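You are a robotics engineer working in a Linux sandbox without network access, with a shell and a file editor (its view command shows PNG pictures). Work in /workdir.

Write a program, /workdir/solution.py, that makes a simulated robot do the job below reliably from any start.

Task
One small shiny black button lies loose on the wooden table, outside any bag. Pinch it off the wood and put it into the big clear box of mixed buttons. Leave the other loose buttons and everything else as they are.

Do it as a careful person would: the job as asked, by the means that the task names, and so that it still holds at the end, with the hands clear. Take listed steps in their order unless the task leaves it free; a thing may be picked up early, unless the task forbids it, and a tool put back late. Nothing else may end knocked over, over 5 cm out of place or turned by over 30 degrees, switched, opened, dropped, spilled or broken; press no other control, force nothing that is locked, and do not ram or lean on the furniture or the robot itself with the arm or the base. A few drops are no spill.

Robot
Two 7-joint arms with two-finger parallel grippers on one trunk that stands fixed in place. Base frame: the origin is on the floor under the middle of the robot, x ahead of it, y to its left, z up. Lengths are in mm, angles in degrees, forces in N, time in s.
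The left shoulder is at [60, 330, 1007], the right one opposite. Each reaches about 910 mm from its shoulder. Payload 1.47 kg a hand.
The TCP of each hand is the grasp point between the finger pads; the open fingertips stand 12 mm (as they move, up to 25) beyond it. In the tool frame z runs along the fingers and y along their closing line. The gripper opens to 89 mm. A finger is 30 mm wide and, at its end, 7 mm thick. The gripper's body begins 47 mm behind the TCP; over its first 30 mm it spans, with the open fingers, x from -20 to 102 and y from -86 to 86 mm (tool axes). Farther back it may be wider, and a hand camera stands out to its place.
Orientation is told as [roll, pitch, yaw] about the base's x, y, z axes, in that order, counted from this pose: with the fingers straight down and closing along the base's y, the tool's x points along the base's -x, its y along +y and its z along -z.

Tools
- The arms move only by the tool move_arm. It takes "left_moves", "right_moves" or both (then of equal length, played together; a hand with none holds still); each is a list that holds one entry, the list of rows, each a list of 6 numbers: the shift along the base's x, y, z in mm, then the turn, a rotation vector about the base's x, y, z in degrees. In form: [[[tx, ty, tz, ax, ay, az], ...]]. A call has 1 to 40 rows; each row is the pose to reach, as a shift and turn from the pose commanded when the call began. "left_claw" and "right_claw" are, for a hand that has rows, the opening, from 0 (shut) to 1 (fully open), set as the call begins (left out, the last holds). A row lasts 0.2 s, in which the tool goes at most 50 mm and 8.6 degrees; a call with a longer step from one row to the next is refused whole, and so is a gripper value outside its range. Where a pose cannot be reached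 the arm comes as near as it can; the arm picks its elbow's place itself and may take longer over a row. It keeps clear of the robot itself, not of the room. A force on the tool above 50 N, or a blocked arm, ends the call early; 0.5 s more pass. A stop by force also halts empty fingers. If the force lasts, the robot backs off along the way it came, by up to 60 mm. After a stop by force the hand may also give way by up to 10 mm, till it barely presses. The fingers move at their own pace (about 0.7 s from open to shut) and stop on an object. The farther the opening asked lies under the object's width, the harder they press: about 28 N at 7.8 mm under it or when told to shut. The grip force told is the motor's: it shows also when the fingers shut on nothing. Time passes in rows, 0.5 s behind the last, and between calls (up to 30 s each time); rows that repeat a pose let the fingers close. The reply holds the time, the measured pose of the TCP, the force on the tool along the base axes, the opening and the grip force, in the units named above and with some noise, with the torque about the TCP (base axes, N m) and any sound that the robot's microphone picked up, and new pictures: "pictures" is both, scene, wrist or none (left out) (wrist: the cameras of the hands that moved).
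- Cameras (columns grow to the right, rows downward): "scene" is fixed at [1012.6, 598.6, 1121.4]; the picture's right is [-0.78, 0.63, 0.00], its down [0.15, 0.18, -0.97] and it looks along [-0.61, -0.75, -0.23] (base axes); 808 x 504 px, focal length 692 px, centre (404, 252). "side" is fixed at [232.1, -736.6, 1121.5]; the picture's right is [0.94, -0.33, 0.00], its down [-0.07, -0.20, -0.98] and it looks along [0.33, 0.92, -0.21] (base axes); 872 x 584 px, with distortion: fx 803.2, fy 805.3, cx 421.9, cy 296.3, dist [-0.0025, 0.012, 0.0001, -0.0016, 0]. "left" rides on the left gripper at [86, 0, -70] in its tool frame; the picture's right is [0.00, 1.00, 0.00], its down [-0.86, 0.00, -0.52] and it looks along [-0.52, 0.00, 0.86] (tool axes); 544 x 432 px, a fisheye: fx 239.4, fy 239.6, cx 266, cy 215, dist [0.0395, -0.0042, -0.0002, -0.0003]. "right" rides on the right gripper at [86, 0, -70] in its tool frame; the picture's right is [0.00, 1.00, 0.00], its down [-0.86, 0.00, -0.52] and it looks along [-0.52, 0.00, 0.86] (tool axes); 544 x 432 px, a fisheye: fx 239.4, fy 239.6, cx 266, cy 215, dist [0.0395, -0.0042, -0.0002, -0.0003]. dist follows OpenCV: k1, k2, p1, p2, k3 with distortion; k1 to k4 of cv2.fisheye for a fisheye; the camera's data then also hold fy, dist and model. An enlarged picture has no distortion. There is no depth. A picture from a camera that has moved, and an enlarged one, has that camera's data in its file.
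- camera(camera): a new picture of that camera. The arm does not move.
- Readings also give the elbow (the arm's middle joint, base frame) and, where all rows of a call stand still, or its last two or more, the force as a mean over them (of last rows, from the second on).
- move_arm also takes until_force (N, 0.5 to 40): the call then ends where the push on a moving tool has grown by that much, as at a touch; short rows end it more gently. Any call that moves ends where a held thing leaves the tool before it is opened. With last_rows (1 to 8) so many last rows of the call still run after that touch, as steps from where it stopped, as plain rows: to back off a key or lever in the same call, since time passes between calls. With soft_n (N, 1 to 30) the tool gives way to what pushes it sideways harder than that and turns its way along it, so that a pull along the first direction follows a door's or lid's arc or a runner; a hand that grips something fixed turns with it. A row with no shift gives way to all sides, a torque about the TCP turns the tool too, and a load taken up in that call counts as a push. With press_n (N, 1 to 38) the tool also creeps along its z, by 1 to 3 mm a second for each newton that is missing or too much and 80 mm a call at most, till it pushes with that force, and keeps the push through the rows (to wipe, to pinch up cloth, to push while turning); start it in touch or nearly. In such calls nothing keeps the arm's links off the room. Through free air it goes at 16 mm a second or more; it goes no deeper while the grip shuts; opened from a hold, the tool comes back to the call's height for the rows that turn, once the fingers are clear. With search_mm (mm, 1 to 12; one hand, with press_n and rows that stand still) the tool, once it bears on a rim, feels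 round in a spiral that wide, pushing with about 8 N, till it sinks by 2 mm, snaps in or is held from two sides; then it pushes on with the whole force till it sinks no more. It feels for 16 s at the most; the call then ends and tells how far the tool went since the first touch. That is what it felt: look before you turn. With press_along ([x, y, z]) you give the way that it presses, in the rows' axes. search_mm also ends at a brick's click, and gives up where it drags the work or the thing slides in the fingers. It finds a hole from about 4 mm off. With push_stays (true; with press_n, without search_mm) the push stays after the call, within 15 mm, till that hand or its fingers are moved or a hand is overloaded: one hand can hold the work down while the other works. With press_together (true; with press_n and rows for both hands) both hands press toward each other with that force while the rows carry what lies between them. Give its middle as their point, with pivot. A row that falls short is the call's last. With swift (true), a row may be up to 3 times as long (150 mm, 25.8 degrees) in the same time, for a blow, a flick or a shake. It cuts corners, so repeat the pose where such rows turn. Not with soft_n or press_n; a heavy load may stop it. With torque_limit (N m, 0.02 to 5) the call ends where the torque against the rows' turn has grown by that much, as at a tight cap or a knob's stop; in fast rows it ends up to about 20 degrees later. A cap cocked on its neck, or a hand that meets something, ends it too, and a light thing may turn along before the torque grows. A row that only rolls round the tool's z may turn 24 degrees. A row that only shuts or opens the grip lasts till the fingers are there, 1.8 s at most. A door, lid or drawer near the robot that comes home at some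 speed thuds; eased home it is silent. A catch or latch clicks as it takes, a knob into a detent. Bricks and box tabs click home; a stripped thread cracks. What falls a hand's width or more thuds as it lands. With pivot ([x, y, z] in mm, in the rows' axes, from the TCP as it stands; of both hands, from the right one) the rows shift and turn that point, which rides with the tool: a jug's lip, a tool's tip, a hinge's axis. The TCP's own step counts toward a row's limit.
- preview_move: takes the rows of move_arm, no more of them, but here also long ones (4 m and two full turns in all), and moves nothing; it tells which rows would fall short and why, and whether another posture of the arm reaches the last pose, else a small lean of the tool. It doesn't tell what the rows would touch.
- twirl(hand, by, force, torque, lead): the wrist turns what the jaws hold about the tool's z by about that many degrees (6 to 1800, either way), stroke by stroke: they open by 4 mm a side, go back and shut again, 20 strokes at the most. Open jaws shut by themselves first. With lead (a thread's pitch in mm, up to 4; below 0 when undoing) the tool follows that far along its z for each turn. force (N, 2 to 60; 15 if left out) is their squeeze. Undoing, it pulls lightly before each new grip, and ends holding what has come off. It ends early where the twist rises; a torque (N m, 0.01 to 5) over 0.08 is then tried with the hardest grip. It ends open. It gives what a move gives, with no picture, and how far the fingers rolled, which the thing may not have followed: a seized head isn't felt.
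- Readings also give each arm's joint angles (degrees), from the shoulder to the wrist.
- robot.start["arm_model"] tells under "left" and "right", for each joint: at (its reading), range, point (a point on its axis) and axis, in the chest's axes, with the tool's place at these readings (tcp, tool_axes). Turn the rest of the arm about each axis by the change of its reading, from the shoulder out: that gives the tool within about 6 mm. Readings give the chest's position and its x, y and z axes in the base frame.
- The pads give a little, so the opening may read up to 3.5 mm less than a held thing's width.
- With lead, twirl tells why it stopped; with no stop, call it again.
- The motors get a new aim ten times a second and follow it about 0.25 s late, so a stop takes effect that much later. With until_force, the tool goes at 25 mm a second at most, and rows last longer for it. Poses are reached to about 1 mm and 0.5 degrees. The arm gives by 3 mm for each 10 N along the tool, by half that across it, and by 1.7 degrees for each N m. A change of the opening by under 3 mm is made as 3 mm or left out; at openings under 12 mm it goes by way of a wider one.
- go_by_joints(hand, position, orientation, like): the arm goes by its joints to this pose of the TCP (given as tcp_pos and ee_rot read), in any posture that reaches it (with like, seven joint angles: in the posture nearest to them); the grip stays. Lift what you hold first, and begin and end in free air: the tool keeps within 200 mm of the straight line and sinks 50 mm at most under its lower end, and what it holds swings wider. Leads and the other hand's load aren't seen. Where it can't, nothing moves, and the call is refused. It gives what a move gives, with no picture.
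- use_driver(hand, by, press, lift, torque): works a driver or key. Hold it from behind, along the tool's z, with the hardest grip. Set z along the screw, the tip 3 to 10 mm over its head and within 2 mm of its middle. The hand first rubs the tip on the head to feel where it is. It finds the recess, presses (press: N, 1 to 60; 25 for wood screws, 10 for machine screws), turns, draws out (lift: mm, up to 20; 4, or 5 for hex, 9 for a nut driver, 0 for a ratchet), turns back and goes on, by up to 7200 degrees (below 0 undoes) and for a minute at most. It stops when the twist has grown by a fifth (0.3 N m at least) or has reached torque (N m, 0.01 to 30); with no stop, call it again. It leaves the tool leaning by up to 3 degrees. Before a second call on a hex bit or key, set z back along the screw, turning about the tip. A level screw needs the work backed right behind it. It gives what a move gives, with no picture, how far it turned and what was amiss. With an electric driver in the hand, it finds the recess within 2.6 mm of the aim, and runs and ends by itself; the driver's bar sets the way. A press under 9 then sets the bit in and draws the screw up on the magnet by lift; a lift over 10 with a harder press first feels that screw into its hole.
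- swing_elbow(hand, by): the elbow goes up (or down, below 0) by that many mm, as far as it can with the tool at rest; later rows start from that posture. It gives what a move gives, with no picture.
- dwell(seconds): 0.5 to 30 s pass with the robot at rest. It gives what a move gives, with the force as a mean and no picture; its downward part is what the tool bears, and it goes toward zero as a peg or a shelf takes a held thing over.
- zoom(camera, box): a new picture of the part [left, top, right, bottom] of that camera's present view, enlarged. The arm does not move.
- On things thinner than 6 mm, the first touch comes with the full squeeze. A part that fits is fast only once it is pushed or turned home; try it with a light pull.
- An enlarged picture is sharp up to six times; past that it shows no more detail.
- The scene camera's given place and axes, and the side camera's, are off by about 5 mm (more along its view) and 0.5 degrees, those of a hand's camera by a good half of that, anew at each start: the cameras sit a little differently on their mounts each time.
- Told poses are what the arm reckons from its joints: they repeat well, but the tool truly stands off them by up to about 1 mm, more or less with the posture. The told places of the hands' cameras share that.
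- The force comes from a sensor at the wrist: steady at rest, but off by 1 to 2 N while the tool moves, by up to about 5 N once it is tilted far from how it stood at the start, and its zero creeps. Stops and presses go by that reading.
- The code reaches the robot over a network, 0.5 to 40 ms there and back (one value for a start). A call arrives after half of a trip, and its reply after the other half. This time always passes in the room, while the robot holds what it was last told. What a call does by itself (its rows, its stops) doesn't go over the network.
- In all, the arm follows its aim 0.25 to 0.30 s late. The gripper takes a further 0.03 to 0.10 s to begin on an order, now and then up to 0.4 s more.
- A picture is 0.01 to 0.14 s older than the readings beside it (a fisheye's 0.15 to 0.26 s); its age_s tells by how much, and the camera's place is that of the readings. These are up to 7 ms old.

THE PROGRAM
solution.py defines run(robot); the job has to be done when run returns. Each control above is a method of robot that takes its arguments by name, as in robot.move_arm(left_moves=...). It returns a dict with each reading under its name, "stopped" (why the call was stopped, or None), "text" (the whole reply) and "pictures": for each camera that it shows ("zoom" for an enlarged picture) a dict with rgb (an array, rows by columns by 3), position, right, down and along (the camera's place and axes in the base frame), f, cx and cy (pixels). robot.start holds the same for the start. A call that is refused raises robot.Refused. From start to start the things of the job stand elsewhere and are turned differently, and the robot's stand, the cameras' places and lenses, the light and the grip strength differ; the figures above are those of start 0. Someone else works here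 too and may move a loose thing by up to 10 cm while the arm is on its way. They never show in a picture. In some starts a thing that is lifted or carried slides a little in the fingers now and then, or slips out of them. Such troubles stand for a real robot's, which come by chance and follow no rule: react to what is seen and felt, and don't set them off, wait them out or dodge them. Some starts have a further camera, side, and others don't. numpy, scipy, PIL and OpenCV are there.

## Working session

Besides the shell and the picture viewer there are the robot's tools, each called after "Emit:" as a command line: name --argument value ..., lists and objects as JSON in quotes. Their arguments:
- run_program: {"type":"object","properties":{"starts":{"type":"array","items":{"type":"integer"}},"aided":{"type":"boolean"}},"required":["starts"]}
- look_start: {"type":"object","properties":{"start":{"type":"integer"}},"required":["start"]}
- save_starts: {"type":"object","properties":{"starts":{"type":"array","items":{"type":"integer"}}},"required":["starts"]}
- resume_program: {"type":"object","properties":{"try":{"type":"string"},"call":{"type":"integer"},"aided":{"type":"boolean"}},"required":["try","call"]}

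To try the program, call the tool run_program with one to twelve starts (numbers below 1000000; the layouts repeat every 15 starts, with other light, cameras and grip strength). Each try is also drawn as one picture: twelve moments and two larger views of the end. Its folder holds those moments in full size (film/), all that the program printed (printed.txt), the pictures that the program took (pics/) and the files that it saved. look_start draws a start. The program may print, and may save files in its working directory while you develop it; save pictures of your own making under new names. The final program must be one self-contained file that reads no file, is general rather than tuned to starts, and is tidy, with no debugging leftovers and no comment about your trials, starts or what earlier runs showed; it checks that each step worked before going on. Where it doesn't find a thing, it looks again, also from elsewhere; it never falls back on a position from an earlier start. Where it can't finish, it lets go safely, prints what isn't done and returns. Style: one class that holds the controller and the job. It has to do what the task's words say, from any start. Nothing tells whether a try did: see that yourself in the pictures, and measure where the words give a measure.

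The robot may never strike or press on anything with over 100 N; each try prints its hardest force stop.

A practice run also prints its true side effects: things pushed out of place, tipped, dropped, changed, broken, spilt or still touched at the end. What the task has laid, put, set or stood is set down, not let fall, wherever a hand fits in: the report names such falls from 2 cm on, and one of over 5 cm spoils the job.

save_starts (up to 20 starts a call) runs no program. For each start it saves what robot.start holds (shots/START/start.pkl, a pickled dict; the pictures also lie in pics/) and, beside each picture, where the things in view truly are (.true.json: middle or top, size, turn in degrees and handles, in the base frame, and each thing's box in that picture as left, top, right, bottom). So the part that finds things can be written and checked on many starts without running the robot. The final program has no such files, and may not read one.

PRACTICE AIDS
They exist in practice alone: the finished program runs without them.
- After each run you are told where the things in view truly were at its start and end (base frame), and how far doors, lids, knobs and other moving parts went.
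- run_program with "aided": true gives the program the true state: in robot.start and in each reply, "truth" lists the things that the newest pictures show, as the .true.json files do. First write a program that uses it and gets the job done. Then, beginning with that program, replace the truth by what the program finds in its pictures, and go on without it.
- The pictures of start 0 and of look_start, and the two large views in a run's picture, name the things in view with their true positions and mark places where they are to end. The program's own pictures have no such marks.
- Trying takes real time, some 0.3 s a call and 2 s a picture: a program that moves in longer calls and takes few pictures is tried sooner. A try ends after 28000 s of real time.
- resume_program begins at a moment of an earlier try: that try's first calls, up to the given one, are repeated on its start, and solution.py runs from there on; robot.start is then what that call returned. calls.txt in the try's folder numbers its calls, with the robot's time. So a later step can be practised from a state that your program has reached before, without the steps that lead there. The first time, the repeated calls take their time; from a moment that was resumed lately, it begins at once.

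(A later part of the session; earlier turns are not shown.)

```bash
cd /workdir && cat job.py && cat devwrap.py
```

```text
"""Pinch the loose black button off the table and set it down in the box of mixed buttons.

The left hand does the job; the right one stands aside and keeps its camera on the box.
Lengths are in mm, angles in degrees and forces in N.
"""
import cv2
import numpy as np
from scipy import ndimage
from scipy.spatial.transform import Rotation

# The things of the job.
BUTTON_WIDTH, BUTTON_THICKNESS = 12.0, 3.0
BOX_SIZE, BOX_HEIGHT = np.array([262.0, 178.0]), 78.0

# The hand, in tool axes.
TOOL_DOWN = np.diag([-1.0, 1.0, -1.0])
CAMERA_MOUNT = np.array([86.0, 0.0, -70.0])
FULL_OPENING, OPENING = 89.0, 24.0
TIP = 25.3  # how far the fingertips stand beyond the TCP at small openings
FINGER_WIDTH, FINGER_THICKNESS = 30.0, 7.0
TIP_EDGE = 13.1  # x of the fingertips' outline as the hand's camera sees it
# Its parts as (height over the fingertips, least x, most x, half width along y).
HAND_PARTS = [(0, -15, 15, 19), (17, -15, 15, 27), (38, -20, 20, 45), (45, -20, 20, 58),
              (72, -30, 40, 62), (85, -30, 102, 62)]

# Where the hands look from, as (x, y, yaw); the left hand's places come in stereo pairs.
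LOOK_Z = 1040.0
WATCH_POST = (620.0, -350.0, 5.0)
LOOKOUTS = [((680.0, 160.0, 45.0), (560.0, 180.0, 45.0)),
            ((700.0, 330.0, 45.0), (600.0, 390.0, 45.0)),
            ((400.0, 300.0, 90.0), (400.0, 180.0, 90.0)),
            ((620.0, 0.0, 10.0), (500.0, 0.0, 10.0))]
ELBOW_UP = [20.0, 0.0, 0.0, 100.0, 0.0, 80.0, -115.0]  # a posture far from the joints' ends
MAP_CENTRE, MAP_HALF, MAP_STEP = (620.0, 100.0), 480.0, 3.0

WOOD, FILM = 0.28, 0.12  # least warmth of bare wood, and of wood seen through film
CLEARANCE = 10.0  # kept between the moving hand and whatever is under it
HOVER = BOX_HEIGHT + 25.0  # fingertips this high pass over everything on the table
TOUCH = 3.0
ATTEMPTS = 12


def turn(yaw):
    cos, sin = np.cos(np.radians(yaw)), np.sin(np.radians(yaw))
    return np.array([[cos, -sin], [sin, cos]])


def tool_plane(yaw):
    """The x and y axes of the upright tool, as columns in the base's x and y."""
    return turn(yaw) @ TOOL_DOWN[:2, :2]


def square_grid(centre, half, step):
    ticks = np.arange(-half, half + step / 2, step)
    return np.dstack(np.meshgrid(centre[0] + ticks, centre[1] + ticks, indexing="ij"))


def at_height(points, z):
    return np.concatenate([points, np.full((*np.shape(points)[:-1], 1), z)], axis=-1)


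def sample(layer, grid, points):
    """The values that a layer over a square grid has at these points."""
    cells = (points - grid[0, 0]) / (grid[1, 0, 0] - grid[0, 0, 0])
    return ndimage.map_coordinates(layer, np.moveaxis(cells, -1, 0), order=0, mode="nearest")


def peak(score):
    return np.unravel_index(np.argmax(score), score.shape)


def blur(image, sigma):
    return cv2.GaussianBlur(image.astype(np.float32), (0, 0), sigma)


def mean_under(image, mask):
    """For each pixel, the image's mean under the mask centred on it."""
    kernel = (mask / mask.sum()).astype(np.float32)
    return cv2.filter2D(image.astype(np.float32), -1, kernel, borderType=cv2.BORDER_CONSTANT)


def morph(mask, operation, diameter):
    size = int(round(diameter)) | 1
    disc = cv2.getStructuringElement(cv2.MORPH_ELLIPSE, (size, size))
    return cv2.morphologyEx(mask.astype(np.uint8), operation, disc) > 0


def warmth(image):
    """Red against blue, whatever the brightness: high on wood, 0 on grey, below 0 on blue."""
    return (image[..., 0] - image[..., 2]) / (image[..., 0] + image[..., 2] + 12.0)


def woody(image, least=WOOD):
    red, green, blue = np.moveaxis(image, -1, 0)
    hue = (green - blue) / np.maximum(red - blue, 1.0)
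    return (warmth(image) > least) & (hue > 0.25) & (hue < 0.85)


def detail(image, fine, coarse):
    grey = np.log(image.mean(axis=-1) + 12.0)
    return blur(grey, fine) - blur(grey, coarse)


def project(picture, points):
    """Pixel columns and rows of base-frame points, and whether they lie in the picture."""
    axes = np.array([picture["right"], picture["down"], picture["along"]])
    x, y, z = np.moveaxis((points - picture["position"]) @ axes.T, -1, 0)
    radius = np.hypot(x, y) + 1e-9
    angle = np.arctan2(radius, z)
    if picture.get("model") == "fisheye":
        reach = angle * np.polyval([*picture["dist"][::-1], 1.0], angle ** 2)
    else:
        reach = radius / np.maximum(z, 1e-3)
    column = picture["cx"] + picture["f"] * reach * x / radius
    row = picture["cy"] + picture.get("fy", picture["f"]) * reach * y / radius
    rows, columns = picture["rgb"].shape[:2]
    inside = (column > 0) & (column < columns - 1) & (row > 0) & (row < rows - 1)
    return column, row, inside & (angle < np.radians(61.0))


def behind_hand(picture, points):
    """Which points the hand, opened to OPENING, hides from its own camera."""
    x, y, z = np.moveaxis((points - picture["position"]) @ picture["tool"], -1, 0)
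    scale = (CAMERA_MOUNT[0] - FINGER_WIDTH / 2) / np.maximum(-x, 1e-6)
    across, depth = np.abs(y * scale), CAMERA_MOUNT[2] + z * scale
    fingers = across < np.interp(depth, [-30, -15, 5, TIP], [62, 34, 29, 22])
    return (depth < -30) | (fingers & (depth < TIP + 5))


def colours_at(picture, points):
    column, row, inside = project(picture, points)
    image = cv2.remap(picture["rgb"], np.float32(column), np.float32(row), cv2.INTER_LINEAR)
    return image.astype(np.float32), inside


def top_view(picture, grid, z):
    """The picture laid onto a level grid at height z, and where it shows that grid."""
    points = at_height(grid, z)
    image, inside = colours_at(picture, points)
    return image, inside & ~behind_hand(picture, points)


def likeness(pair, grid, z):
    """How well two pictures agree at each grid point, if what they show there is at height z."""
    (first, seen_first), (second, seen_second) = (top_view(p, grid, z) for p in pair)
    a, b = detail(first, 0.7, 4.0), detail(second, 0.7, 4.0)
    spread = np.sqrt((blur(a * a, 3.0) + 1e-4) * (blur(b * b, 3.0) + 1e-4))
    return blur(a * b, 3.0) / spread * (seen_first & seen_second), woody(first) & woody(second)


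def table_height(pair, grid):
    """The height at which the wood in two pictures agrees best, or None."""
    levels = np.arange(LOOK_Z - 500.0, LOOK_Z - 150.0, 3.0)
    scores = []
    for z in levels:
        agreement, wood = likeness(pair, grid, z)
        scores.append(agreement[wood].sum() / max(wood.sum(), 2000))
    return levels[np.argmax(scores)] if max(scores) > 0.4 else None


def fit_box(picture, grid, table_z):
    """(score, middle, yaw) of the best bright rim of the box's size around a busy filling."""
    step = grid[1, 0, 0] - grid[0, 0, 0]
    image, seen = top_view(picture, grid, table_z + BOX_HEIGHT)
    slope = np.gradient(blur(np.log(image[..., 2] + 15.0), 3.0 / step), step)
    hessian = np.array([np.gradient(part, step) for part in slope])
    busy = np.sqrt(blur(detail(image, 1.5 / step, 6.0 / step) ** 2, 6.0 / step)) * seen
    busy = np.minimum(busy / np.percentile(busy[seen], 95), 1.0)
    around = square_grid((0.0, 0.0), 56 * step, step)
    best = (0.0, None, None)
    for yaw in range(-90, 90, 2):
        outward = np.abs(around @ turn(yaw)) - BOX_SIZE / 2
        bends = [np.einsum("i,ijkl,j->kl", axis, hessian, axis) for axis in turn(yaw).T]
        rim = 0.0
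        for across, along in ((0, 1), (1, 0)):
            ridge = np.clip((-bends[across] - np.abs(bends[along])) / 0.005, 0.0, 1.0) * seen
            sides = (np.abs(outward[..., across] + 4.0) < 2.0) & (outward[..., along] < -30.0)
            rim = rim + mean_under(ridge, sides) / 2
        score = rim * mean_under(busy, (outward < -25.0).all(axis=-1))
        if score.max() > best[0]:
            best = (score.max(), grid[peak(score)], yaw)
    return best


def black_buttons(picture, centre, half, table_z):
    """Every dark, colourless spot of the button's size that has wood or film around it."""
    step = 0.4
    grid = square_grid(centre, half, step)
    image, seen = top_view(picture, grid, table_z + BUTTON_THICKNESS)
    image = blur(image, 1.0)
    red = image[..., 0]
    ground = cv2.morphologyEx(red, cv2.MORPH_CLOSE, np.ones((int(22 / step),) * 2, np.uint8))
    black = seen & (red < 0.62 * ground) & (warmth(image) < 0.2)
    black = morph(morph(black, cv2.MORPH_CLOSE, 2.0 / step), cv2.MORPH_OPEN, 2.0 / step)
    labels = ndimage.label(black)[0]
    pad, found = int(9 / step), []
    for label, bounds in enumerate(ndimage.find_objects(labels), 1):
        window = tuple(slice(max(part.start - pad, 0), part.stop + pad) for part in bounds)
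        spot, patch = labels[window] == label, image[window]
        points = grid[window][spot]
        if not 20.0 < len(points) * step ** 2 < 260.0:
            continue
        spread, axes = np.linalg.eigh(np.cov(points.T))
        width, length = 4 * np.sqrt(np.abs(spread))
        distance = ndimage.distance_transform_edt(~spot) * step
        ring = (distance > 2.5) & (distance < 7.0)
        colour = np.median(patch[spot], axis=0)
        if (9.5 < length < 21.0 and -0.2 < warmth(colour) < 0.13
                and colour.max() < 0.62 * np.median(patch[ring], axis=0).mean()
                and seen[window][ring].mean() > 0.9 and woody(patch, FILM)[ring].mean() > 0.7):
            found.append({"place": points.mean(axis=0), "width": width, "axis": axes[:, 1],
                          "on_wood": woody(patch)[ring].mean()})
    return found


def between_jaws(picture, opening, on_edge):
    """The button's tool x and y, measured from the fingertips that rest around it, or None."""
    grid = square_grid((0.0, 0.0), 32.0, 0.25)
    points = picture["tcp"] + at_height(grid, TIP) @ picture["tool"].T
    warm = warmth(blur(colours_at(picture, points)[0], 1.0))
    x, y = np.moveaxis(grid, -1, 0)
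    back, out = TIP_EDGE - x, np.abs(y) - opening / 2
    tips = (back > 0) & (back < 4) & (out > 0) & (out < FINGER_THICKNESS)
    beside = (back > -3) & (back < 4) & (out > -3) & (out < FINGER_THICKNESS + 4) & ~tips
    score = (mean_under(warm, beside) - mean_under(warm, tips)) * (np.abs(grid).max(axis=-1) < 10)
    if score.max() < 0.08:
        return None
    camera_error = grid[peak(score)]
    if on_edge:
        outline, parallax = np.maximum(np.abs(x) - 6.5, np.abs(y) - BUTTON_THICKNESS / 2), 5.5
    else:
        outline, parallax = np.hypot(x, y) - BUTTON_WIDTH / 2, 3.0
    places = grid - camera_error + [parallax, 0.0]
    in_gap = (np.abs(places) < [FINGER_WIDTH / 2 + 3, opening / 2 - 3]).all(axis=-1)
    score = (mean_under(warm, (outline > 0.5) & (outline < 2)) - mean_under(warm, outline < 0))
    score *= in_gap
    return places[peak(score)] if score.max() > 0.12 else None


def hand_underside(yaw, margin):
    """Points under the hand's parts, from the TCP, and their heights over the fingertips."""
    points = square_grid((0.0, 0.0), 120.0, MAP_STEP).reshape(-1, 2)
    x, y = (points @ tool_plane(yaw)).T
    heights = np.full(len(points), np.inf)
    for height, least, most, half in reversed(HAND_PARTS):
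        heights[(x > least - margin) & (x < most + margin) & (np.abs(y) < half + margin)] = height
    return points[np.isfinite(heights)], heights[np.isfinite(heights)]


class GiveUp(Exception):
    """The job cannot be finished; the message says what is not done."""


class ButtonJob:
    def __init__(self, robot):
        self.robot = robot
        self.state = robot.start
        self.yaw = 0.0
        self.grip_aim = None
        self.map = square_grid(MAP_CENTRE, MAP_HALF, MAP_STEP)
        self.table_z = None
        self.wood = np.zeros(self.map.shape[:2], bool)
        self.relief = np.full(self.map.shape[:2], np.nan)
        self.inland = None
        self.box = None
        self.missed_yaws = []

    # Moving

    def tcp(self, hand="left"):
        return np.array(self.state[f"{hand}_tcp_pos"], float)

    def attitude(self, hand="left"):
        return Rotation.from_euler("xyz", self.state[f"{hand}_ee_rot"], degrees=True)

    def tip_height(self):
        return self.tcp()[2] - TIP - self.table_z

    def over(self, place, height):
        """The TCP position that puts the fingertips this high over a place on the table."""
        return np.array([*place, self.table_z + height + TIP])

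    def rows(self, points, yaw, hand="left", step=45.0):
        """Rows that take a hand through these TCP positions, upright and turned to this yaw."""
        twist = Rotation.from_euler("z", yaw, degrees=True) * self.attitude(hand).inv()
        twist = twist.as_rotvec(degrees=True)
        corners = np.vstack([self.tcp(hand), points]) - self.tcp(hand)
        least = np.linalg.norm(twist) / 8.0 / (len(corners) - 1)
        shifts = []
        for start, end in zip(corners, corners[1:]):
            count = int(max(np.linalg.norm(end - start) / step, least)) + 1
            shifts.extend(np.linspace(start, end, count + 1)[1:])
        return np.hstack([shifts, np.linspace(np.zeros(3), twist, len(shifts) + 1)[1:]]).tolist()

    def play(self, rows, hand="left", opening=None, **options):
        """Play rows on one hand; returns why the call stopped early, if it did."""
        options[f"{hand}_moves"] = [rows]
        if opening is not None:
            options[f"{hand}_claw"] = opening / FULL_OPENING
        self.state = self.robot.move_arm(**options)
        return self.state["stopped"]

    def move(self, points, yaw=None, step=45.0, **options):
        self.yaw = self.yaw if yaw is None else yaw
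        return self.play(self.rows(points, self.yaw, step=step), **options)

    def travel(self, points, yaw=None, **options):
        """A move through free air, in which nothing may stop the hand."""
        stopped = self.move(points, yaw, **options)
        if stopped:
            raise GiveUp(f"the hand was stopped on its way ({stopped})")

    def stay(self, count=1, **options):
        return self.play([[0.0] * 6] * count, **options)

    def rise(self, height=HOVER, **options):
        if self.table_z is not None and self.tip_height() < height - 2.0:
            self.move(self.over(self.tcp()[:2], height), **options)

    def feel_down(self, lowest):
        """Go straight down till the fingers touch; False if they meet nothing over `lowest`."""
        return bool(self.move(self.over(self.tcp()[:2], lowest), step=4.0, until_force=TOUCH))

    def holding(self):
        return (self.grip_aim is not None
                and self.grip_aim + 1.2 < self.state["left_gripper_width"] < BUTTON_WIDTH + 2.0)

    # Looking

    def placed(self, picture, hand):
        return {**picture, "tcp": self.tcp(hand), "tool": self.attitude(hand).as_matrix() @ TOOL_DOWN}

    def look(self, hand="left"):
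        """A picture from a hand's camera, once the arms have come to rest."""
        self.state = self.robot.dwell(seconds=0.5)
        return self.placed(self.robot.camera(camera=hand)["pictures"][hand], hand)

    def look_from(self, lookout):
        self.rise()
        self.travel([*lookout[:2], LOOK_Z], lookout[2], opening=OPENING)
< truncated lines 342-365 >
... np.uint8), cv2.convexHull(boards), 1)
        self.inland = MAP_STEP * (ndimage.distance_transform_edt(table)
                                  - ndimage.distance_transform_edt(1 - table))
        heights = np.arange(0.0, BOX_HEIGHT + 8.0, 4.0)
        agreement = np.array([likeness(pair, self.map, self.table_z + h)[0] for h in heights])
        measured = np.where(agreement.max(axis=0) > 0.6, heights[agreement.argmax(axis=0)], np.nan)
        self.relief = np.fmin(self.relief, measured)

    def follow_box(self):
        """Check with the right hand's camera that the box still stands where it was."""
        score, middle, yaw = fit_box(self.look("right"), self.map, self.table_z)
        if score > 0.35 and np.linalg.norm(middle - self.box[0]) > 20.0:
            self.box = (middle, yaw)

    def outside_box(self, points):
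        """How far points lie outside the box's rim, seen from above; below 0 inside."""
        middle, yaw = self.box
        return (np.abs((points - middle) @ turn(yaw)) - BOX_SIZE / 2).max(axis=-1)

    def obstacles(self):
        """The map of how high things stand; what could not be measured counts as tall."""
        heights = np.where(self.wood | (self.inland < 2 * MAP_STEP), 0.0, self.relief)
        gap, nearest = ndimage.distance_transform_edt(np.isnan(heights), return_indices=True)
        heights = np.where(gap * MAP_STEP < 15.0, heights[tuple(nearest)], BOX_HEIGHT)
        heights = ndimage.median_filter(heights, size=5)
        heights[self.outside_box(self.map) < 0.0] = BOX_HEIGHT
        return np.minimum(heights, BOX_HEIGHT)

    def get_ready(self):
        post = [*WATCH_POST[:2], LOOK_Z + 60.0]
        self.play(self.rows(post, WATCH_POST[2], "right"), "right", OPENING)
        x, y, yaw = LOOKOUTS[0][1]
        try:
            self.state = self.robot.go_by_joints(hand="left", position=[x, y, LOOK_Z],
                                                 orientation=[0.0, 0.0, yaw], like=ELBOW_UP)
        except self.robot.Refused:
            print("The left arm goes on in the posture that it has.")

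    def survey(self):
        """Map the table and find the box on it."""
        for lookouts in LOOKOUTS:
            pair = [self.look_from(lookout) for lookout in lookouts]
            self.map_table(pair)
            if self.table_z is None:
                continue
            score, middle, yaw = max((fit_box(picture, self.map, self.table_z) for picture in pair),
                                     key=lambda fit: fit[0])
            if score > 0.4:
                self.box = (middle, yaw)
                return
        raise GiveUp("the box of buttons was not found on the table; nothing was touched")

    def best_button(self, picture, centre, half, least_on_wood):
        buttons = [button for button in black_buttons(picture, centre, half, self.table_z)
                   if button["on_wood"] >= least_on_wood and self.outside_box(button["place"]) > -10.0
                   and sample(self.inland, self.map, button["place"][None])[0] > -5.0]
        return max(buttons, key=lambda button: button["on_wood"], default=None)

    def scan(self, least_on_wood):
        """Go through the wood in view, tile by tile, for the button."""
        picture = self.look()
        pitch = 0.6 * (picture["position"][2] - self.table_z)
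        ahead = picture["position"][:2] + 0.2 * pitch * turn(self.yaw)[:, 0]
        tiles = square_grid(ahead, pitch, pitch).reshape(-1, 2)
        half = pitch / 2 + 20.0
        for centre in sorted(tiles, key=lambda tile: np.linalg.norm(tile - ahead)):
            image, seen = top_view(picture, square_grid(centre, pitch / 2, 3.0), self.table_z)
            if (seen & woody(image)).mean() < 0.02:
                continue
            tile = self.enlarge(picture, centre, half, self.table_z)
            button = tile and self.best_button(tile, centre, half, least_on_wood)
            if button:
                return button
        return None

    def search(self, least_on_wood):
        """Look for the button on the table from where the hand is, then from every lookout."""
        button = self.scan(least_on_wood)
        for lookouts in LOOKOUTS:
            pair = []
            for lookout in lookouts:
                if button:
                    break
                pair.append(self.look_from(lookout))
                button = self.scan(least_on_wood)
            if len(pair) == 2:
                self.map_table(pair)
        return button

    # Pinching

    def plan_pinch(self, picture, button, on_edge):
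        """The yaw, and the button's place along the pads, that leave the hand the most room."""
        place, step = button["place"], 0.5
        grid = square_grid(place, 45.0, step)
        image, seen = top_view(picture, grid, self.table_z)
        warm = warmth(blur(image, 1.0))
        distance = np.linalg.norm(grid - place, axis=-1)
        ground = np.median(warm[(distance > 9.0) & (distance < 14.0)])
        foreign = seen & (warm < 0.72 * ground) & (distance > 9.0)
        foreign = morph(foreign, cv2.MORPH_OPEN, 1.5 / step) | (distance > 60.0)
        crowding = np.clip(1.0 - ndimage.distance_transform_edt(~foreign) * step / 5.0, 0.0, 1.0)
        sweep = square_grid((0.0, 0.0), OPENING / 2 + FINGER_THICKNESS, 1.0).reshape(-1, 2)
        sweep = sweep[np.abs(sweep[:, 0]) <= FINGER_WIDTH / 2]
        obstacles = self.obstacles()
        plans = []
        for yaw in range(5, 185, 5):
            axes = tool_plane(yaw)
            points, heights = hand_underside(yaw, 0.0)
            points, heights = points[heights > 20.0], heights[heights > 20.0]
            # A button that shoots out of the jaws goes along their closing line.
            shot = sample(self.inland, self.map, place + np.outer([-40.0, 40.0], axes[:, 1])).min()
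            cost = max(50.0 - shot, 0.0) / 5.0 + abs(yaw - 45.0) / 60.0
            cost += sum(abs(yaw - missed) < 15.0 for missed in self.missed_yaws)
            if on_edge:
                cost += 1000.0 * (button["axis"] @ axes[:, 1]) ** 2
            for offset in range(-9, 10):
                centre = place - offset * axes[:, 0]
                clash = sample(obstacles, self.map, centre + points) - heights
                crowd = sample(crowding, grid, centre + sweep @ axes.T).sum()
                plans.append((cost + offset ** 2 / 12.0 + crowd / 8.0
                              + np.maximum(clash, 0.0).sum() / 20.0, yaw, offset))
        return min(plans)[1:]

    def straddle(self, place, yaw, offset, on_edge):
        """Stand the open fingers on the table on both sides of the button."""
        axes = tool_plane(yaw)
        self.travel(self.over(place - offset * axes[:, 0], HOVER), yaw)
        for _ in range(3):
            if not self.feel_down(-20.0) or self.tip_height() > 18.0:
                return False
            tips = self.tcp() - [0.0, 0.0, TIP]
            picture = self.enlarge(self.look(), tips[:2], 30.0, tips[2])
            seen = between_jaws(picture, self.state["left_gripper_width"], on_edge)
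            if seen is None:
                return False
            error = seen - [offset, 0.0]
            if np.abs(error).max() < 2.5:
                self.table_z = tips[2]
                return True
            self.travel([self.tcp() + [0.0, 0.0, 16.0], self.tcp() + [*(axes @ error), 16.0]])
        return False

    def pinch(self, button, least_on_wood):
        """Look at the button from straight above, then take it between the fingertips."""
        self.rise()
        place = button["place"]
        self.travel(self.over(place - CAMERA_MOUNT[0] * tool_plane(self.yaw)[:, 0], HOVER), opening=OPENING)
        picture = self.enlarge(self.look(), place, 70.0, self.table_z)
        button = picture and self.best_button(picture, place, 40.0, least_on_wood)
        if not button:
            return False
        on_edge = button["width"] < BUTTON_WIDTH / 2
        span = BUTTON_THICKNESS if on_edge else BUTTON_WIDTH
        yaw, offset = self.plan_pinch(picture, button, on_edge)
        if self.straddle(button["place"], yaw, offset, on_edge):
            self.grip_aim = max(span - SQUEEZE, 0.0)
            self.stay(press_n=TOUCH)
            self.stay(4, opening=self.grip_aim, press_n=TOUCH)
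            if self.holding() and abs(self.state["left_gripper_width"] - span) < 2.0:
                return True
            self.let_go()
        self.missed_yaws.append(yaw)
        return False

    def let_go(self):
        self.grip_aim = None
        self.stay(3, opening=OPENING)

    # Carrying

    def spot_in_box(self):
        """The place well inside the rim that is nearest to the hand."""
        middle, yaw = self.box
        room = BOX_SIZE / 2 - [60.0, 80.0]
        return middle + turn(yaw) @ np.clip((self.tcp()[:2] - middle) @ turn(yaw), -room, room)

    def route(self, goal):
        """TCP positions of a low way to the goal, round tall things and back from the edge."""
        obstacles = self.obstacles()
        lowest = np.zeros_like(obstacles)
        points, heights = hand_underside(self.yaw, CLEARANCE)
        for height in np.unique(heights):
            cells = np.rint(points[heights == height] / MAP_STEP).astype(int) + 40
            footprint = np.zeros((81, 81), np.uint8)
            footprint[tuple(cells.T)] = 1
            lowest = np.maximum(lowest, cv2.dilate(obstacles, footprint) - height)
        toll = 1.0 + lowest / 10.0 + np.clip(50.0 - self.inland, 0.0, None) / 15.0
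        start = self.tcp()[:2]
        bends = square_grid((start + goal) / 2, 240.0, 15.0).reshape(-1, 1, 2)
        t = np.linspace(0.0, 1.0, 121)[:, None]
        curves = (1 - t) ** 2 * start + 2 * t * (1 - t) * bends + t ** 2 * goal
        steps = np.linalg.norm(np.gradient(curves, axis=1), axis=-1)
        best = np.argmin((sample(toll, self.map, curves) * steps).sum(axis=1))
        curve, way = curves[best], np.cumsum(steps[best])
        needed = sample(lowest, self.map, curve) + CLEARANCE
        count = int(way[-1] / 25.0) + 1
        points = []
        for stop in np.linspace(way[0], way[-1], count + 1):
            near = np.abs(way - stop) <= way[-1] / count
            points.append(self.over(curve[np.abs(way - stop).argmin()], needed[near].max()))
        return points

    def carry(self):
        """Take the pinched button over the rim, keeping it low till then."""
        self.follow_box()
        goal = self.spot_in_box()
        stopped = self.move(self.route(goal))
        if not self.holding():
            return False
        if stopped or np.linalg.norm(self.tcp()[:2] - goal) > 20.0:
            raise GiveUp(f"the hand did not get over the box ({stopped or 'out of reach'})")
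        return True

    def set_down(self):
        """Lower the button onto the others, let go and draw the fingers out gently."""
        touched = self.feel_down(15.0)
        if not self.holding():
            return False
        if not touched or self.tip_height() > BOX_HEIGHT - 3.0:
            raise GiveUp("the fingers did not come to rest on the buttons in the box")
        self.grip_aim = None
        self.stay(5, opening=self.state["left_gripper_width"] + 8.0)
        self.rise(BOX_HEIGHT, step=3.0)
        return True

    def watch(self):
        spot = self.tcp()[:2]
        self.rise()
        self.travel(self.over(spot - 30 * tool_plane(self.yaw)[:, 0], HOVER + 30), opening=OPENING)
        for _ in range(5):
            self.enlarge(self.look(), spot, 60.0, self.table_z + 45.0)
            self.robot.dwell(seconds=2.5)
        self.look_from(LOOKOUTS[0][1])

    def run(self):
        self.get_ready()
        self.survey()
        least_on_wood, in_box = 0.6, False
        for _ in range(ATTEMPTS):
            button = self.search(least_on_wood)
            if not button:
                raise GiveUp("no loose black button was found on the table")
            if self.pinch(button, least_on_wood):
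                least_on_wood = 0.0
                if self.carry() and self.set_down():
                    self.watch()
                    return
                self.let_go()
                self.rise()
                if self.outside_box(self.tcp()[:2]) < -20:
                    print("lost over box")
                    self.watch()
                    return
            self.rise()
        raise GiveUp("the button would not stay in the fingers")


SQUEEZE = 12.0


def run(robot):
    try:
        ButtonJob(robot).run()
    except GiveUp as reason:
        print("Not done:", reason)


# ---- development wrapper ----
import pickle, time as _time, sys as _sys
_run = run
class _Proxy:
    def __init__(s, r):
        s._r = r; s.start = r.start; s.Refused = r.Refused; s.log = [("start", "start", {}, r.start)]; s.f = open("log.txt", "w")
    def __getattr__(s, n):
        def f(**k):
            fr = _sys._getframe(1); names = []
            while fr and fr.f_code.co_name != "run": names.append(fr.f_code.co_name); fr = fr.f_back
            tag = "/".join(x for x in names[::-1] if x not in ("play", "<listcomp>", "move"))
            o = getattr(s._r, n)(**k)
            s.log.append((tag, n, k, o))
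            b = [(t["centre"], t.get("tilt")) for t in o.get("truth", []) or [] if t["name"] == "small button" and t["size"][0] == 12.0 and t.get("yaw") != 79.0][:1] if o.get("pictures") else ""
            rows = len((k.get("left_moves") or [[]])[0])
            print(len(s.log) - 1, tag, n, rows or "", o.get("time_s"), (o.get("stopped") or "")[:75], o.get("left_tcp_pos", ""), o.get("left_ee_rot", [""] * 3)[2], o.get("left_contact_force", ""), o.get("left_gripper_width", ""), o.get("left_gripper_force", ""), b or "", file=s.f, flush=True)
            return o
        return f
def _trace(cls, name, px, show=False):
    g = getattr(cls, name) if cls else globals()[name]
    def w(*a, **k):
        r = g(*a, **k)
        with np.printoptions(precision=1, suppress=True):
            extra = ""
            if name in ("carry", "set_down", "pinch"):
                j = a[0]; extra = f"h={j.tip_height():.0f} w={j.state['left_gripper_width']} out={j.outside_box(j.tcp()[:2]):.0f}"
                px.short.append(f"{name}:{'ok' if r else 'NO(' + extra + ')'}")
            print("   >>", name, np.array(r).round(0).tolist() if name == "route" else r, extra, file=px.f, flush=True)
        return r
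    if cls: setattr(cls, name, w)
    else: globals()[name] = w
def run(robot):
    px = _Proxy(robot); px.short = []
    for n in ("plan_pinch", "route", "best_button", "carry", "set_down", "pinch"): _trace(ButtonJob, n, px)
    for n in ("between_jaws", "fit_box", "table_height"): _trace(None, n, px)
    try: _run(px)
    finally:
        print(" ".join(px.short))
        for t, n, k, o in px.log:
            for p in o.get("pictures", {}).values(): p["rgb"] = cv2.imencode(".jpg", p["rgb"], [1, 97])[1]
        pickle.dump(px.log, open("log.pkl", "wb"))
```

```bash
cd /workdir && cat dl.py mont.py t9.py hd.py t8.py; ls; ls runs
```

```text
import pickle,cv2,numpy as np,glob
from scipy.spatial.transform import Rotation as Rot
import job as J
np.set_printoptions(suppress=True,precision=2,linewidth=200)
def load(path):
    L=pickle.load(open(path+'/log.pkl','rb')); pics=[]; last=None
    for i,(t,n,k,o) in enumerate(L):
        if 'left_tcp_pos' in o: last=o
        for c,p in o.get('pictures',{}).items():
            p['rgb']=cv2.imdecode(p['rgb'],1) if p['rgb'].ndim<3 else p['rgb']
            if c in('left','zoom','right') and i:
                h='right' if c=='right' else 'left'
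                p.update(tool=Rot.from_euler('xyz',last[h+'_ee_rot'],degrees=True).as_matrix()@J.TOOL_DOWN,tcp=np.array(last[h+'_tcp_pos']),width=last[h+'_gripper_width'],tag=t,i=i,cam=c,truth=o.get('truth'))
                pics.append(p)
    return L,pics
def button(L):
    return np.array(L[0][3]['truth'][0]['centre'])
import sys,cv2,numpy as np,os
def mont(fs,out,cols=4,W=480):
    ims=[]
    for f in fs:
        im=cv2.imread(f) if isinstance(f,str) else f
        s=W/max(im.shape[:2]); im=cv2.resize(im,None,fx=s,fy=s,interpolation=cv2.INTER_AREA)
        c=np.zeros((W,W,3),np.uint8); c[:im.shape[0],:im.shape[1]]=im[:W,:W]
        if isinstance(f,str): cv2.putText(c,os.path.basename(f)[:-4],(5,18),0,.6,(0,255,255),2)
        ims.append(c)
    while len(ims)%cols: ims.append(ims[0]*0)
    cv2.imwrite(out,np.vstack([np.hstack(ims[i:i+cols]) for i in range(0,len(ims),cols)]))
if __name__=='__main__': mont(sys.argv[4:],sys.argv[1],int(sys.argv[2]),int(sys.argv[3]))
from dl import *
import sys,types
for r in sorted(glob.glob(sys.argv[1])):
    L,P=load(r)
    j=J.ButtonJob(types.SimpleNamespace(start=L[0][3]))
    pair=[p for p in P if p['cam']=='left'][:2]; j.map_table(pair)
    box=np.array([t for t in L[0][3]['truth'] if t['name']=='button box'][0]['centre'])
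    f=[J.fit_box(p,j.map,j.table_z) for p in pair]+[J.fit_box(p,j.map,740) for p in P if p['cam']=='right'][:1]
    out=[]
    for c in ((-71,9),(-71,-9),(-50,0),(0,0)):
        spot=box[:2]+J.turn(-44)@c; m=np.linalg.norm(j.map-spot,axis=-1)<22
        out.append(np.nanpercentile(j.relief[m],[50,90]))
    tr=[(t['centre']-box*[1,1,0])@np.array([[.719,.695,0],[-.695,.719,0],[0,0,1]]) for p in P if 'watch' in p['tag'] and p['cam']=='left' for t in p['truth'] if t['name']=='small button' and t['centre'][2]>750]
    print(r[5:],j.table_z,'box',[(round(float(s),2),*((m-box[:2])@J.turn(-44)).round().astype(int).tolist()) for s,m,y in f],'heap',np.array(out).astype(int).tolist())
    print('     ',np.array(tr).round().astype(int).tolist())
from dl import *; from mont import mont
import sys
ims=[]
for r in sys.argv[1:]:
    L,P=load('runs/'+r)
    box=np.array([t for t in L[0][3]['truth'] if t['name']=='button box'][0]['centre'])
    F=[p for p in P if p['cam']=='left']
    b=F[-1]; a=min(F[:3],key=lambda p:np.linalg.norm(p['position']-b['position']))
    g=(J.square_grid((0,0),150,.7)@J.turn(-44).T+box[:2])[:,55:-55]
    A,B=[J.top_view(p,g,790)[0].astype(np.uint8)[::-1,::-1,::-1].copy() for p in (a,b)]
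    d=cv2.absdiff(A,B); print(r,d[70:-70,60:-60].mean().round(1))
    im=np.hstack([A,B,cv2.add(d,d)]); cv2.putText(im,r,(5,20),0,.7,(0,255,255),2); ims.append(im)
while len(ims)%2: ims.append(ims[0]*0)
cv2.imwrite('v/m.png',np.vstack([np.hstack(ims[i:i+2]) for i in range(0,len(ims),2)]))
from dl import *; from mont import mont
import sys,types
ims=[]
for r in sys.argv[1:]:
    L,P=load('runs/'+r)
    j=J.ButtonJob(types.SimpleNamespace(start=L[0][3]))
    pair=[p for p in P if p['cam']=='left'][:2]; j.map_table(pair)
    j.box=max((J.fit_box(p,j.map,j.table_z) for p in pair),key=lambda f:f[0])[1:]
    def col(H): return cv2.applyColorMap((H*3.2).astype(np.uint8),cv2.COLORMAP_TURBO)
    H0=j.obstacles()
    top=[p for p in P if p['cam']=='left' and 'pinch' in p['tag']][0]
    im,seen=J.top_view(top,j.map,j.table_z); j.wood|=seen&J.woody(J.blur(im,.7))
    H1=j.obstacles()
    b=((button(L)[:2]-j.map[0,0])/3).astype(int)
    for a in (J.top_view(pair[1],j.map,j.table_z)[0].astype(np.uint8)[...,::-1].copy(),col(H0),col(H1)):
        a[np.abs(j.inland)<4]=255; cv2.circle(a,(int(b[1]),int(b[0])),2,(255,255,255),1); ims.append(a[::-1,::-1][40:280,30:270].copy())
mont(ims,'v/m.png',3,480)
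base.py
data.py
devwrap.py
dl.py
explore8.py
geo.py
hd.py
job.py
mont.py
ov.py
pics
runs
shots
solution.py
start0
t1.py
t2.py
t3.py
t4.py
t5.py
t6.py
t7.py
t8.py
t9.py
v
vis.py
002_start0
003_start0
004_start1
004_start2
004_start3
004_start4
004_start5
004_start6
005_start1
005_start3
005_start4
006_start6
007_start1
007_start4
007_start7
007_start8
008_start10
008_start12
008_start13
008_start14
008_start19
008_start21
008_start7
008_start9
009_start0
009_start6
010_start1
010_start19
010_start4
010_start7
011_start10
011_start19
011_start22
011_start25
011_start28
011_start9
```

```bash
cd /workdir && sed -n 335,370p job.py; cat runs/011_start22/log.txt | cut -c1-230; ls runs/011_start22 runs/011_start22/pics | head -60
```

```text
        self.state = self.robot.dwell(seconds=0.5)
        return self.placed(self.robot.camera(camera=hand)["pictures"][hand], hand)

    def look_from(self, lookout):
        self.rise()
        self.travel([*lookout[:2], LOOK_Z], lookout[2], opening=OPENING)
        return self.look()

    def enlarge(self, picture, centre, half, z):
        """A sharp picture of a level square in the left camera's view, or None if out of view."""
        column, row, inside = project(picture, at_height(square_grid(centre, half, half / 10), z))
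        if inside.mean() < 0.15:
            return None
        box = [int(column[inside].min()), int(row[inside].min()),
               int(column[inside].max()) + 1, int(row[inside].max()) + 1]
        return self.placed(self.robot.zoom(camera="left", box=box)["pictures"]["zoom"], "left")

    def map_table(self, pair):
        """Add a stereo pair to the maps of the wood, the table's edge and what stands on it."""
        if self.table_z is None:
            self.table_z = table_height(pair, self.map)
        if self.table_z is None:
            return
        for picture in pair:
            image, seen = top_view(picture, self.map, self.table_z)
            self.wood |= seen & woody(blur(image, 0.7))
        labels, count = ndimage.label(morph(self.wood, cv2.MORPH_OPEN, 15.0 / MAP_STEP))
        areas = np.bincount(labels.ravel(), weights=labels.ravel() > 0)
        boards = np.argwhere((areas > 0.1 * areas.max())[labels])[:, ::-1].astype(np.int32)
        table = cv2.fillConvexPoly(np.zeros(labels.shape, np.uint8), cv2.convexHull(boards), 1)
        self.inland = MAP_STEP * (ndimage.distance_transform_edt(table)
                                  - ndimage.distance_transform_edt(1 - table))
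        heights = np.arange(0.0, BOX_HEIGHT + 8.0, 4.0)
        agreement = np.array([likeness(pair, self.map, self.table_z + h)[0] for h in heights])
        measured = np.where(agreement.max(axis=0) > 0.6, heights[agreement.argmax(axis=0)], np.nan)
        self.relief = np.fmin(self.relief, measured)
1 get_ready move_arm  3.5  [418.0, 198.8, 1031.6] 0.5 [-0.2, 0.1, -0.3] 88.8 0.1 
2 get_ready go_by_joints  5.9  [560.3, 180.3, 1039.4] 45.0 [0.0, 0.0, -0.5] 88.8 0.2 
3 survey/look_from/travel move_arm 3 7.2  [680.4, 159.1, 1040.1] 44.9 [0.8, -0.5, 0.4] 23.5 0.0 
4 survey/look_from/look dwell  8.2  [680.2, 159.4, 1040.3] 44.9 [-0.1, 0.1, 0.2] 23.5 0.0 
5 survey/look_from/look camera  None       [([407.0, 207.0, 741.0], 0)]
6 survey/look_from/travel move_arm 3 9.6  [559.4, 180.2, 1040.2] 45.0 [-0.1, 0.5, -0.1] 23.5 0.2 
7 survey/look_from/look dwell  10.6  [559.6, 180.2, 1040.3] 45.0 [0.0, 0.0, -0.4] 23.5 0.0 
8 survey/look_from/look camera  None       [([407.0, 207.0, 741.0], 0)]
   >> table_height 744.0 
   >> fit_box (np.float32(0.48300648), array([722., -68.]), -44) 
   >> fit_box (np.float32(0.549582), array([722., -68.]), -42) 
9 search/scan/look dwell  17.2  [559.5, 180.2, 1040.2] 45.0 [0.3, 0.1, -0.3] 23.5 0.1 
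10 search/scan/look camera  None       [([407.0, 207.0, 741.0], 0)]
11 search/scan/enlarge zoom  None       [([407.0, 207.0, 741.0], 0)]
   >> best_button {'place': array([406.9, 204.2]), 'width': np.float64(9.017920235709585), 'axis': array([-1. , -0.1]), 'on_wood': np.float64(1.0)} 
12 w/pinch/travel move_arm 5 19.0  [467.5, 265.4, 872.9] 45.0 [-0.1, 0.3, 0.1] 23.5 0.1 
13 w/pinch/look dwell  20.0  [467.6, 265.2, 872.8] 45.1 [0.0, 0.5, 0.2] 23.5 0.1 
14 w/pinch/look camera  None       [([407.0, 207.0, 741.0], 0)]
15 w/pinch/enlarge zoom  None       [([407.0, 207.0, 741.0], 0)]
   >> best_button {'place': array([406.1, 206.3]), 'width': np.float64(10.019555402440597), 'axis': array([-0.8, -0.6]), 'on_wood': np.float64(1.0)} 
   >> plan_pinch (45, 0) 
16 w/pinch/straddle/travel move_arm 2 21.2  [405.4, 206.5, 872.1] 45.0 [-0.1, -0.1, 0.1] 23.5 0.0 
17 w/pinch/straddle/feel_down move_arm 31 27.5 stopped in row 29 (left hand): the force on the tool changed by as much as  [405.6, 206.4, 764.6] 45.1 [0.2, 0.2, 0.3] 23.5 0.1 
18 w/pinch/straddle/look dwell  28.6  [405.7, 206.2, 764.6] 45.1 [0.3, 0.5, 0.3] 23.5 0.0 
19 w/pinch/straddle/look camera  None       [([407.0, 207.0, 741.0], 0)]
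20 w/pinch/straddle/enlarge zoom  None       [([407.0, 207.0, 741.0], 0)]
   >> between_jaws [-2.8  1.8] 
21 w/pinch/straddle/travel move_arm 2 29.6  [407.0, 209.8, 780.4] 45.0 [0.1, 0.1, -0.4] 23.5 0.0 
22 w/pinch/straddle/feel_down move_arm 8 31.4 stopped in row 6 (left hand): the force on the tool changed by as much as w [406.8, 209.5, 764.6] 45.0 [0.3, 0.5, 0.7] 23.5 0.1 
23 w/pinch/straddle/look dwell  32.4  [406.9, 209.4, 764.6] 45.0 [0.1, 0.2, 0.4] 23.5 0.0 
24 w/pinch/straddle/look camera  None       [([407.0, 207.0, 741.0], 0)]
25 w/pinch/straddle/enlarge zoom  None       [([407.0, 207.0, 741.0], 0)]
   >> between_jaws [0.8 0. ] 
26 w/pinch/stay move_arm 1 33.3  [407.0, 209.3, 764.6] 45.0 [-0.7, 0.5, 2.3] 23.5 0.0 
27 w/pinch/stay move_arm 4 35.1  [407.1, 209.1, 764.8] 45.0 [1.1, 0.6, 2.4] 11.9 27.5 
   >> pinch True h=0 w=11.9 out=288
28 w/carry/follow_box/look dwell  36.1  [407.0, 209.1, 764.8] 45.0 [1.0, 0.4, 2.6] 11.9 27.6 
29 w/carry/follow_box/look camera  None       [([406.0, 207.0, 742.0], 2)]
   >> fit_box (np.float32(0.7311315), array([719., -77.]), -44) 
   >> route [[407.0, 209.0, 775.0], [427.0, 201.0, 775.0], [446.0, 186.0, 775.0], [464.0, 171.0, 775.0], [481.0, 156.0, 775.0], [497.0, 141.0, 775.0], [515.0, 124.0, 775.0], [532.0, 108.0, 775.0], [550.0, 91.0, 775.0], [566.0, 75.
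30 w/carry move_arm 17 41.5  [665.9, -23.9, 851.8] 45.0 [0.4, 0.0, 0.7] 11.9 28.0 
   >> carry True h=87 w=11.9 out=-60
31 w/set_down/feel_down move_arm 19 45.0 stopped in row 15 (left hand): the force on the tool changed by as much as  [666.3, -24.2, 805.1] 45.0 [-0.1, 0.5, 1.5] 11.9 27.6 
32 w/set_down/stay move_arm 5 46.7  [666.3, -24.0, 805.8] 45.0 [0.2, 0.4, 1.9] 20.0 0.1 
33 w/set_down/rise move_arm 13 49.9  [665.7, -23.8, 841.7] 45.0 [0.0, 0.2, 0.0] 20.0 0.1 
   >> set_down True h=77 w=20.0 out=-60
34 watch/rise move_arm 1 50.8  [665.8, -23.6, 868.0] 45.0 [0.1, 0.2, 0.3] 20.0 0.1 
35 watch/travel move_arm 1 52.2  [686.6, -3.2, 897.6] 45.0 [0.1, 0.0, 0.1] 24.0 0.1 
36 watch/look dwell  53.2  [686.5, -3.2, 897.5] 45.0 [0.2, -0.2, -0.1] 24.0 0.2 
37 watch/look camera  None       [([663.0, -27.0, 778.0], 93)]
38 watch/enlarge zoom  None       [([663.0, -27.0, 778.0], 93)]
39 watch dwell  56.4  [686.5, -3.2, 897.5] 45.0 [0.3, 0.1, 0.0] 24.0 0.1 
40 watch/look dwell  57.4  [686.5, -3.2, 897.5] 45.0 [0.1, -0.1, 0.1] 24.0 0.1 
41 watch/look camera  None       [([663.0, -27.0, 777.0], 96)]
42 watch/enlarge zoom  None       [([663.0, -27.0, 777.0], 96)]
43 watch dwell  60.5  [686.5, -3.2, 897.5] 45.0 [0.5, 0.0, 0.1] 24.0 0.0 
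44 watch/look dwell  61.5  [686.5, -3.2, 897.5] 45.0 [0.2, 0.1, 0.0] 24.0 0.1 
45 watch/look camera  None       [([663.0, -27.0, 778.0], 96)]
46 watch/enlarge zoom  None       [([663.0, -27.0, 778.0], 96)]
47 watch dwell  64.6  [686.5, -3.2, 897.5] 45.0 [0.4, -0.1, 0.1] 24.0 0.1 
48 watch/look dwell  65.7  [686.5, -3.2, 897.5] 45.0 [0.3, 0.1, 0.1] 24.0 0.0 
49 watch/look camera  None       [([662.0, -27.0, 777.0], 116)]
50 watch/enlarge zoom  None       [([662.0, -27.0, 778.0], 116)]
51 watch dwell  68.8  [686.5, -3.2, 897.5] 45.0 [0.1, -0.3, 0.0] 24.0 0.0 
52 watch/look dwell  69.8  [686.5, -3.2, 897.5] 45.0 [0.2, 0.0, 0.0] 24.0 0.1 
53 watch/look camera  None       [([662.0, -27.0, 778.0], 112)]
54 watch/enlarge zoom  None       [([662.0, -27.0, 778.0], 112)]
55 watch dwell  72.9  [686.5, -3.2, 897.5] 45.0 [0.0, 0.0, 0.1] 24.0 0.1 
56 watch/look_from/travel move_arm 6 75.6  [560.4, 180.1, 1039.5] 44.9 [0.4, 0.4, 0.1] 24.0 0.1 
57 watch/look_from/look dwell  76.7  [560.4, 180.1, 1039.5] 44.9 [0.6, 0.3, -0.1] 24.0 0.0 
58 watch/look_from/look camera  None       [([662.0, -27.0, 778.0], 112)]
runs/011_start22:
calls.txt
film
film.png
log.pkl
log.txt
pics
printed.txt
solution.py

runs/011_start22/pics:
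000_left.json
000_left.png
000_right.json
000_right.png
000_scene.json
000_scene.png
000_side.json
000_side.png
006_left.json
006_left.png
009_left.json
009_left.png
012_left.json
012_left.png
013_zoom.json
013_zoom.png
016_left.json
016_left.png
017_zoom.json
017_zoom.png
022_left.json
022_left.png
023_zoom.json
023_zoom.png
027_left.json
027_left.png
028_zoom.json
028_zoom.png
033_right.json
033_right.png
044_left.json
044_left.png
045_zoom.json
045_zoom.png
049_left.json
049_left.png
050_zoom.json
050_zoom.png
053_left.json
053_left.png
054_zoom.json
054_zoom.png
058_left.json
058_left.png
059_zoom.json
059_zoom.png
063_left.json
063_left.png
064_zoom.json
```

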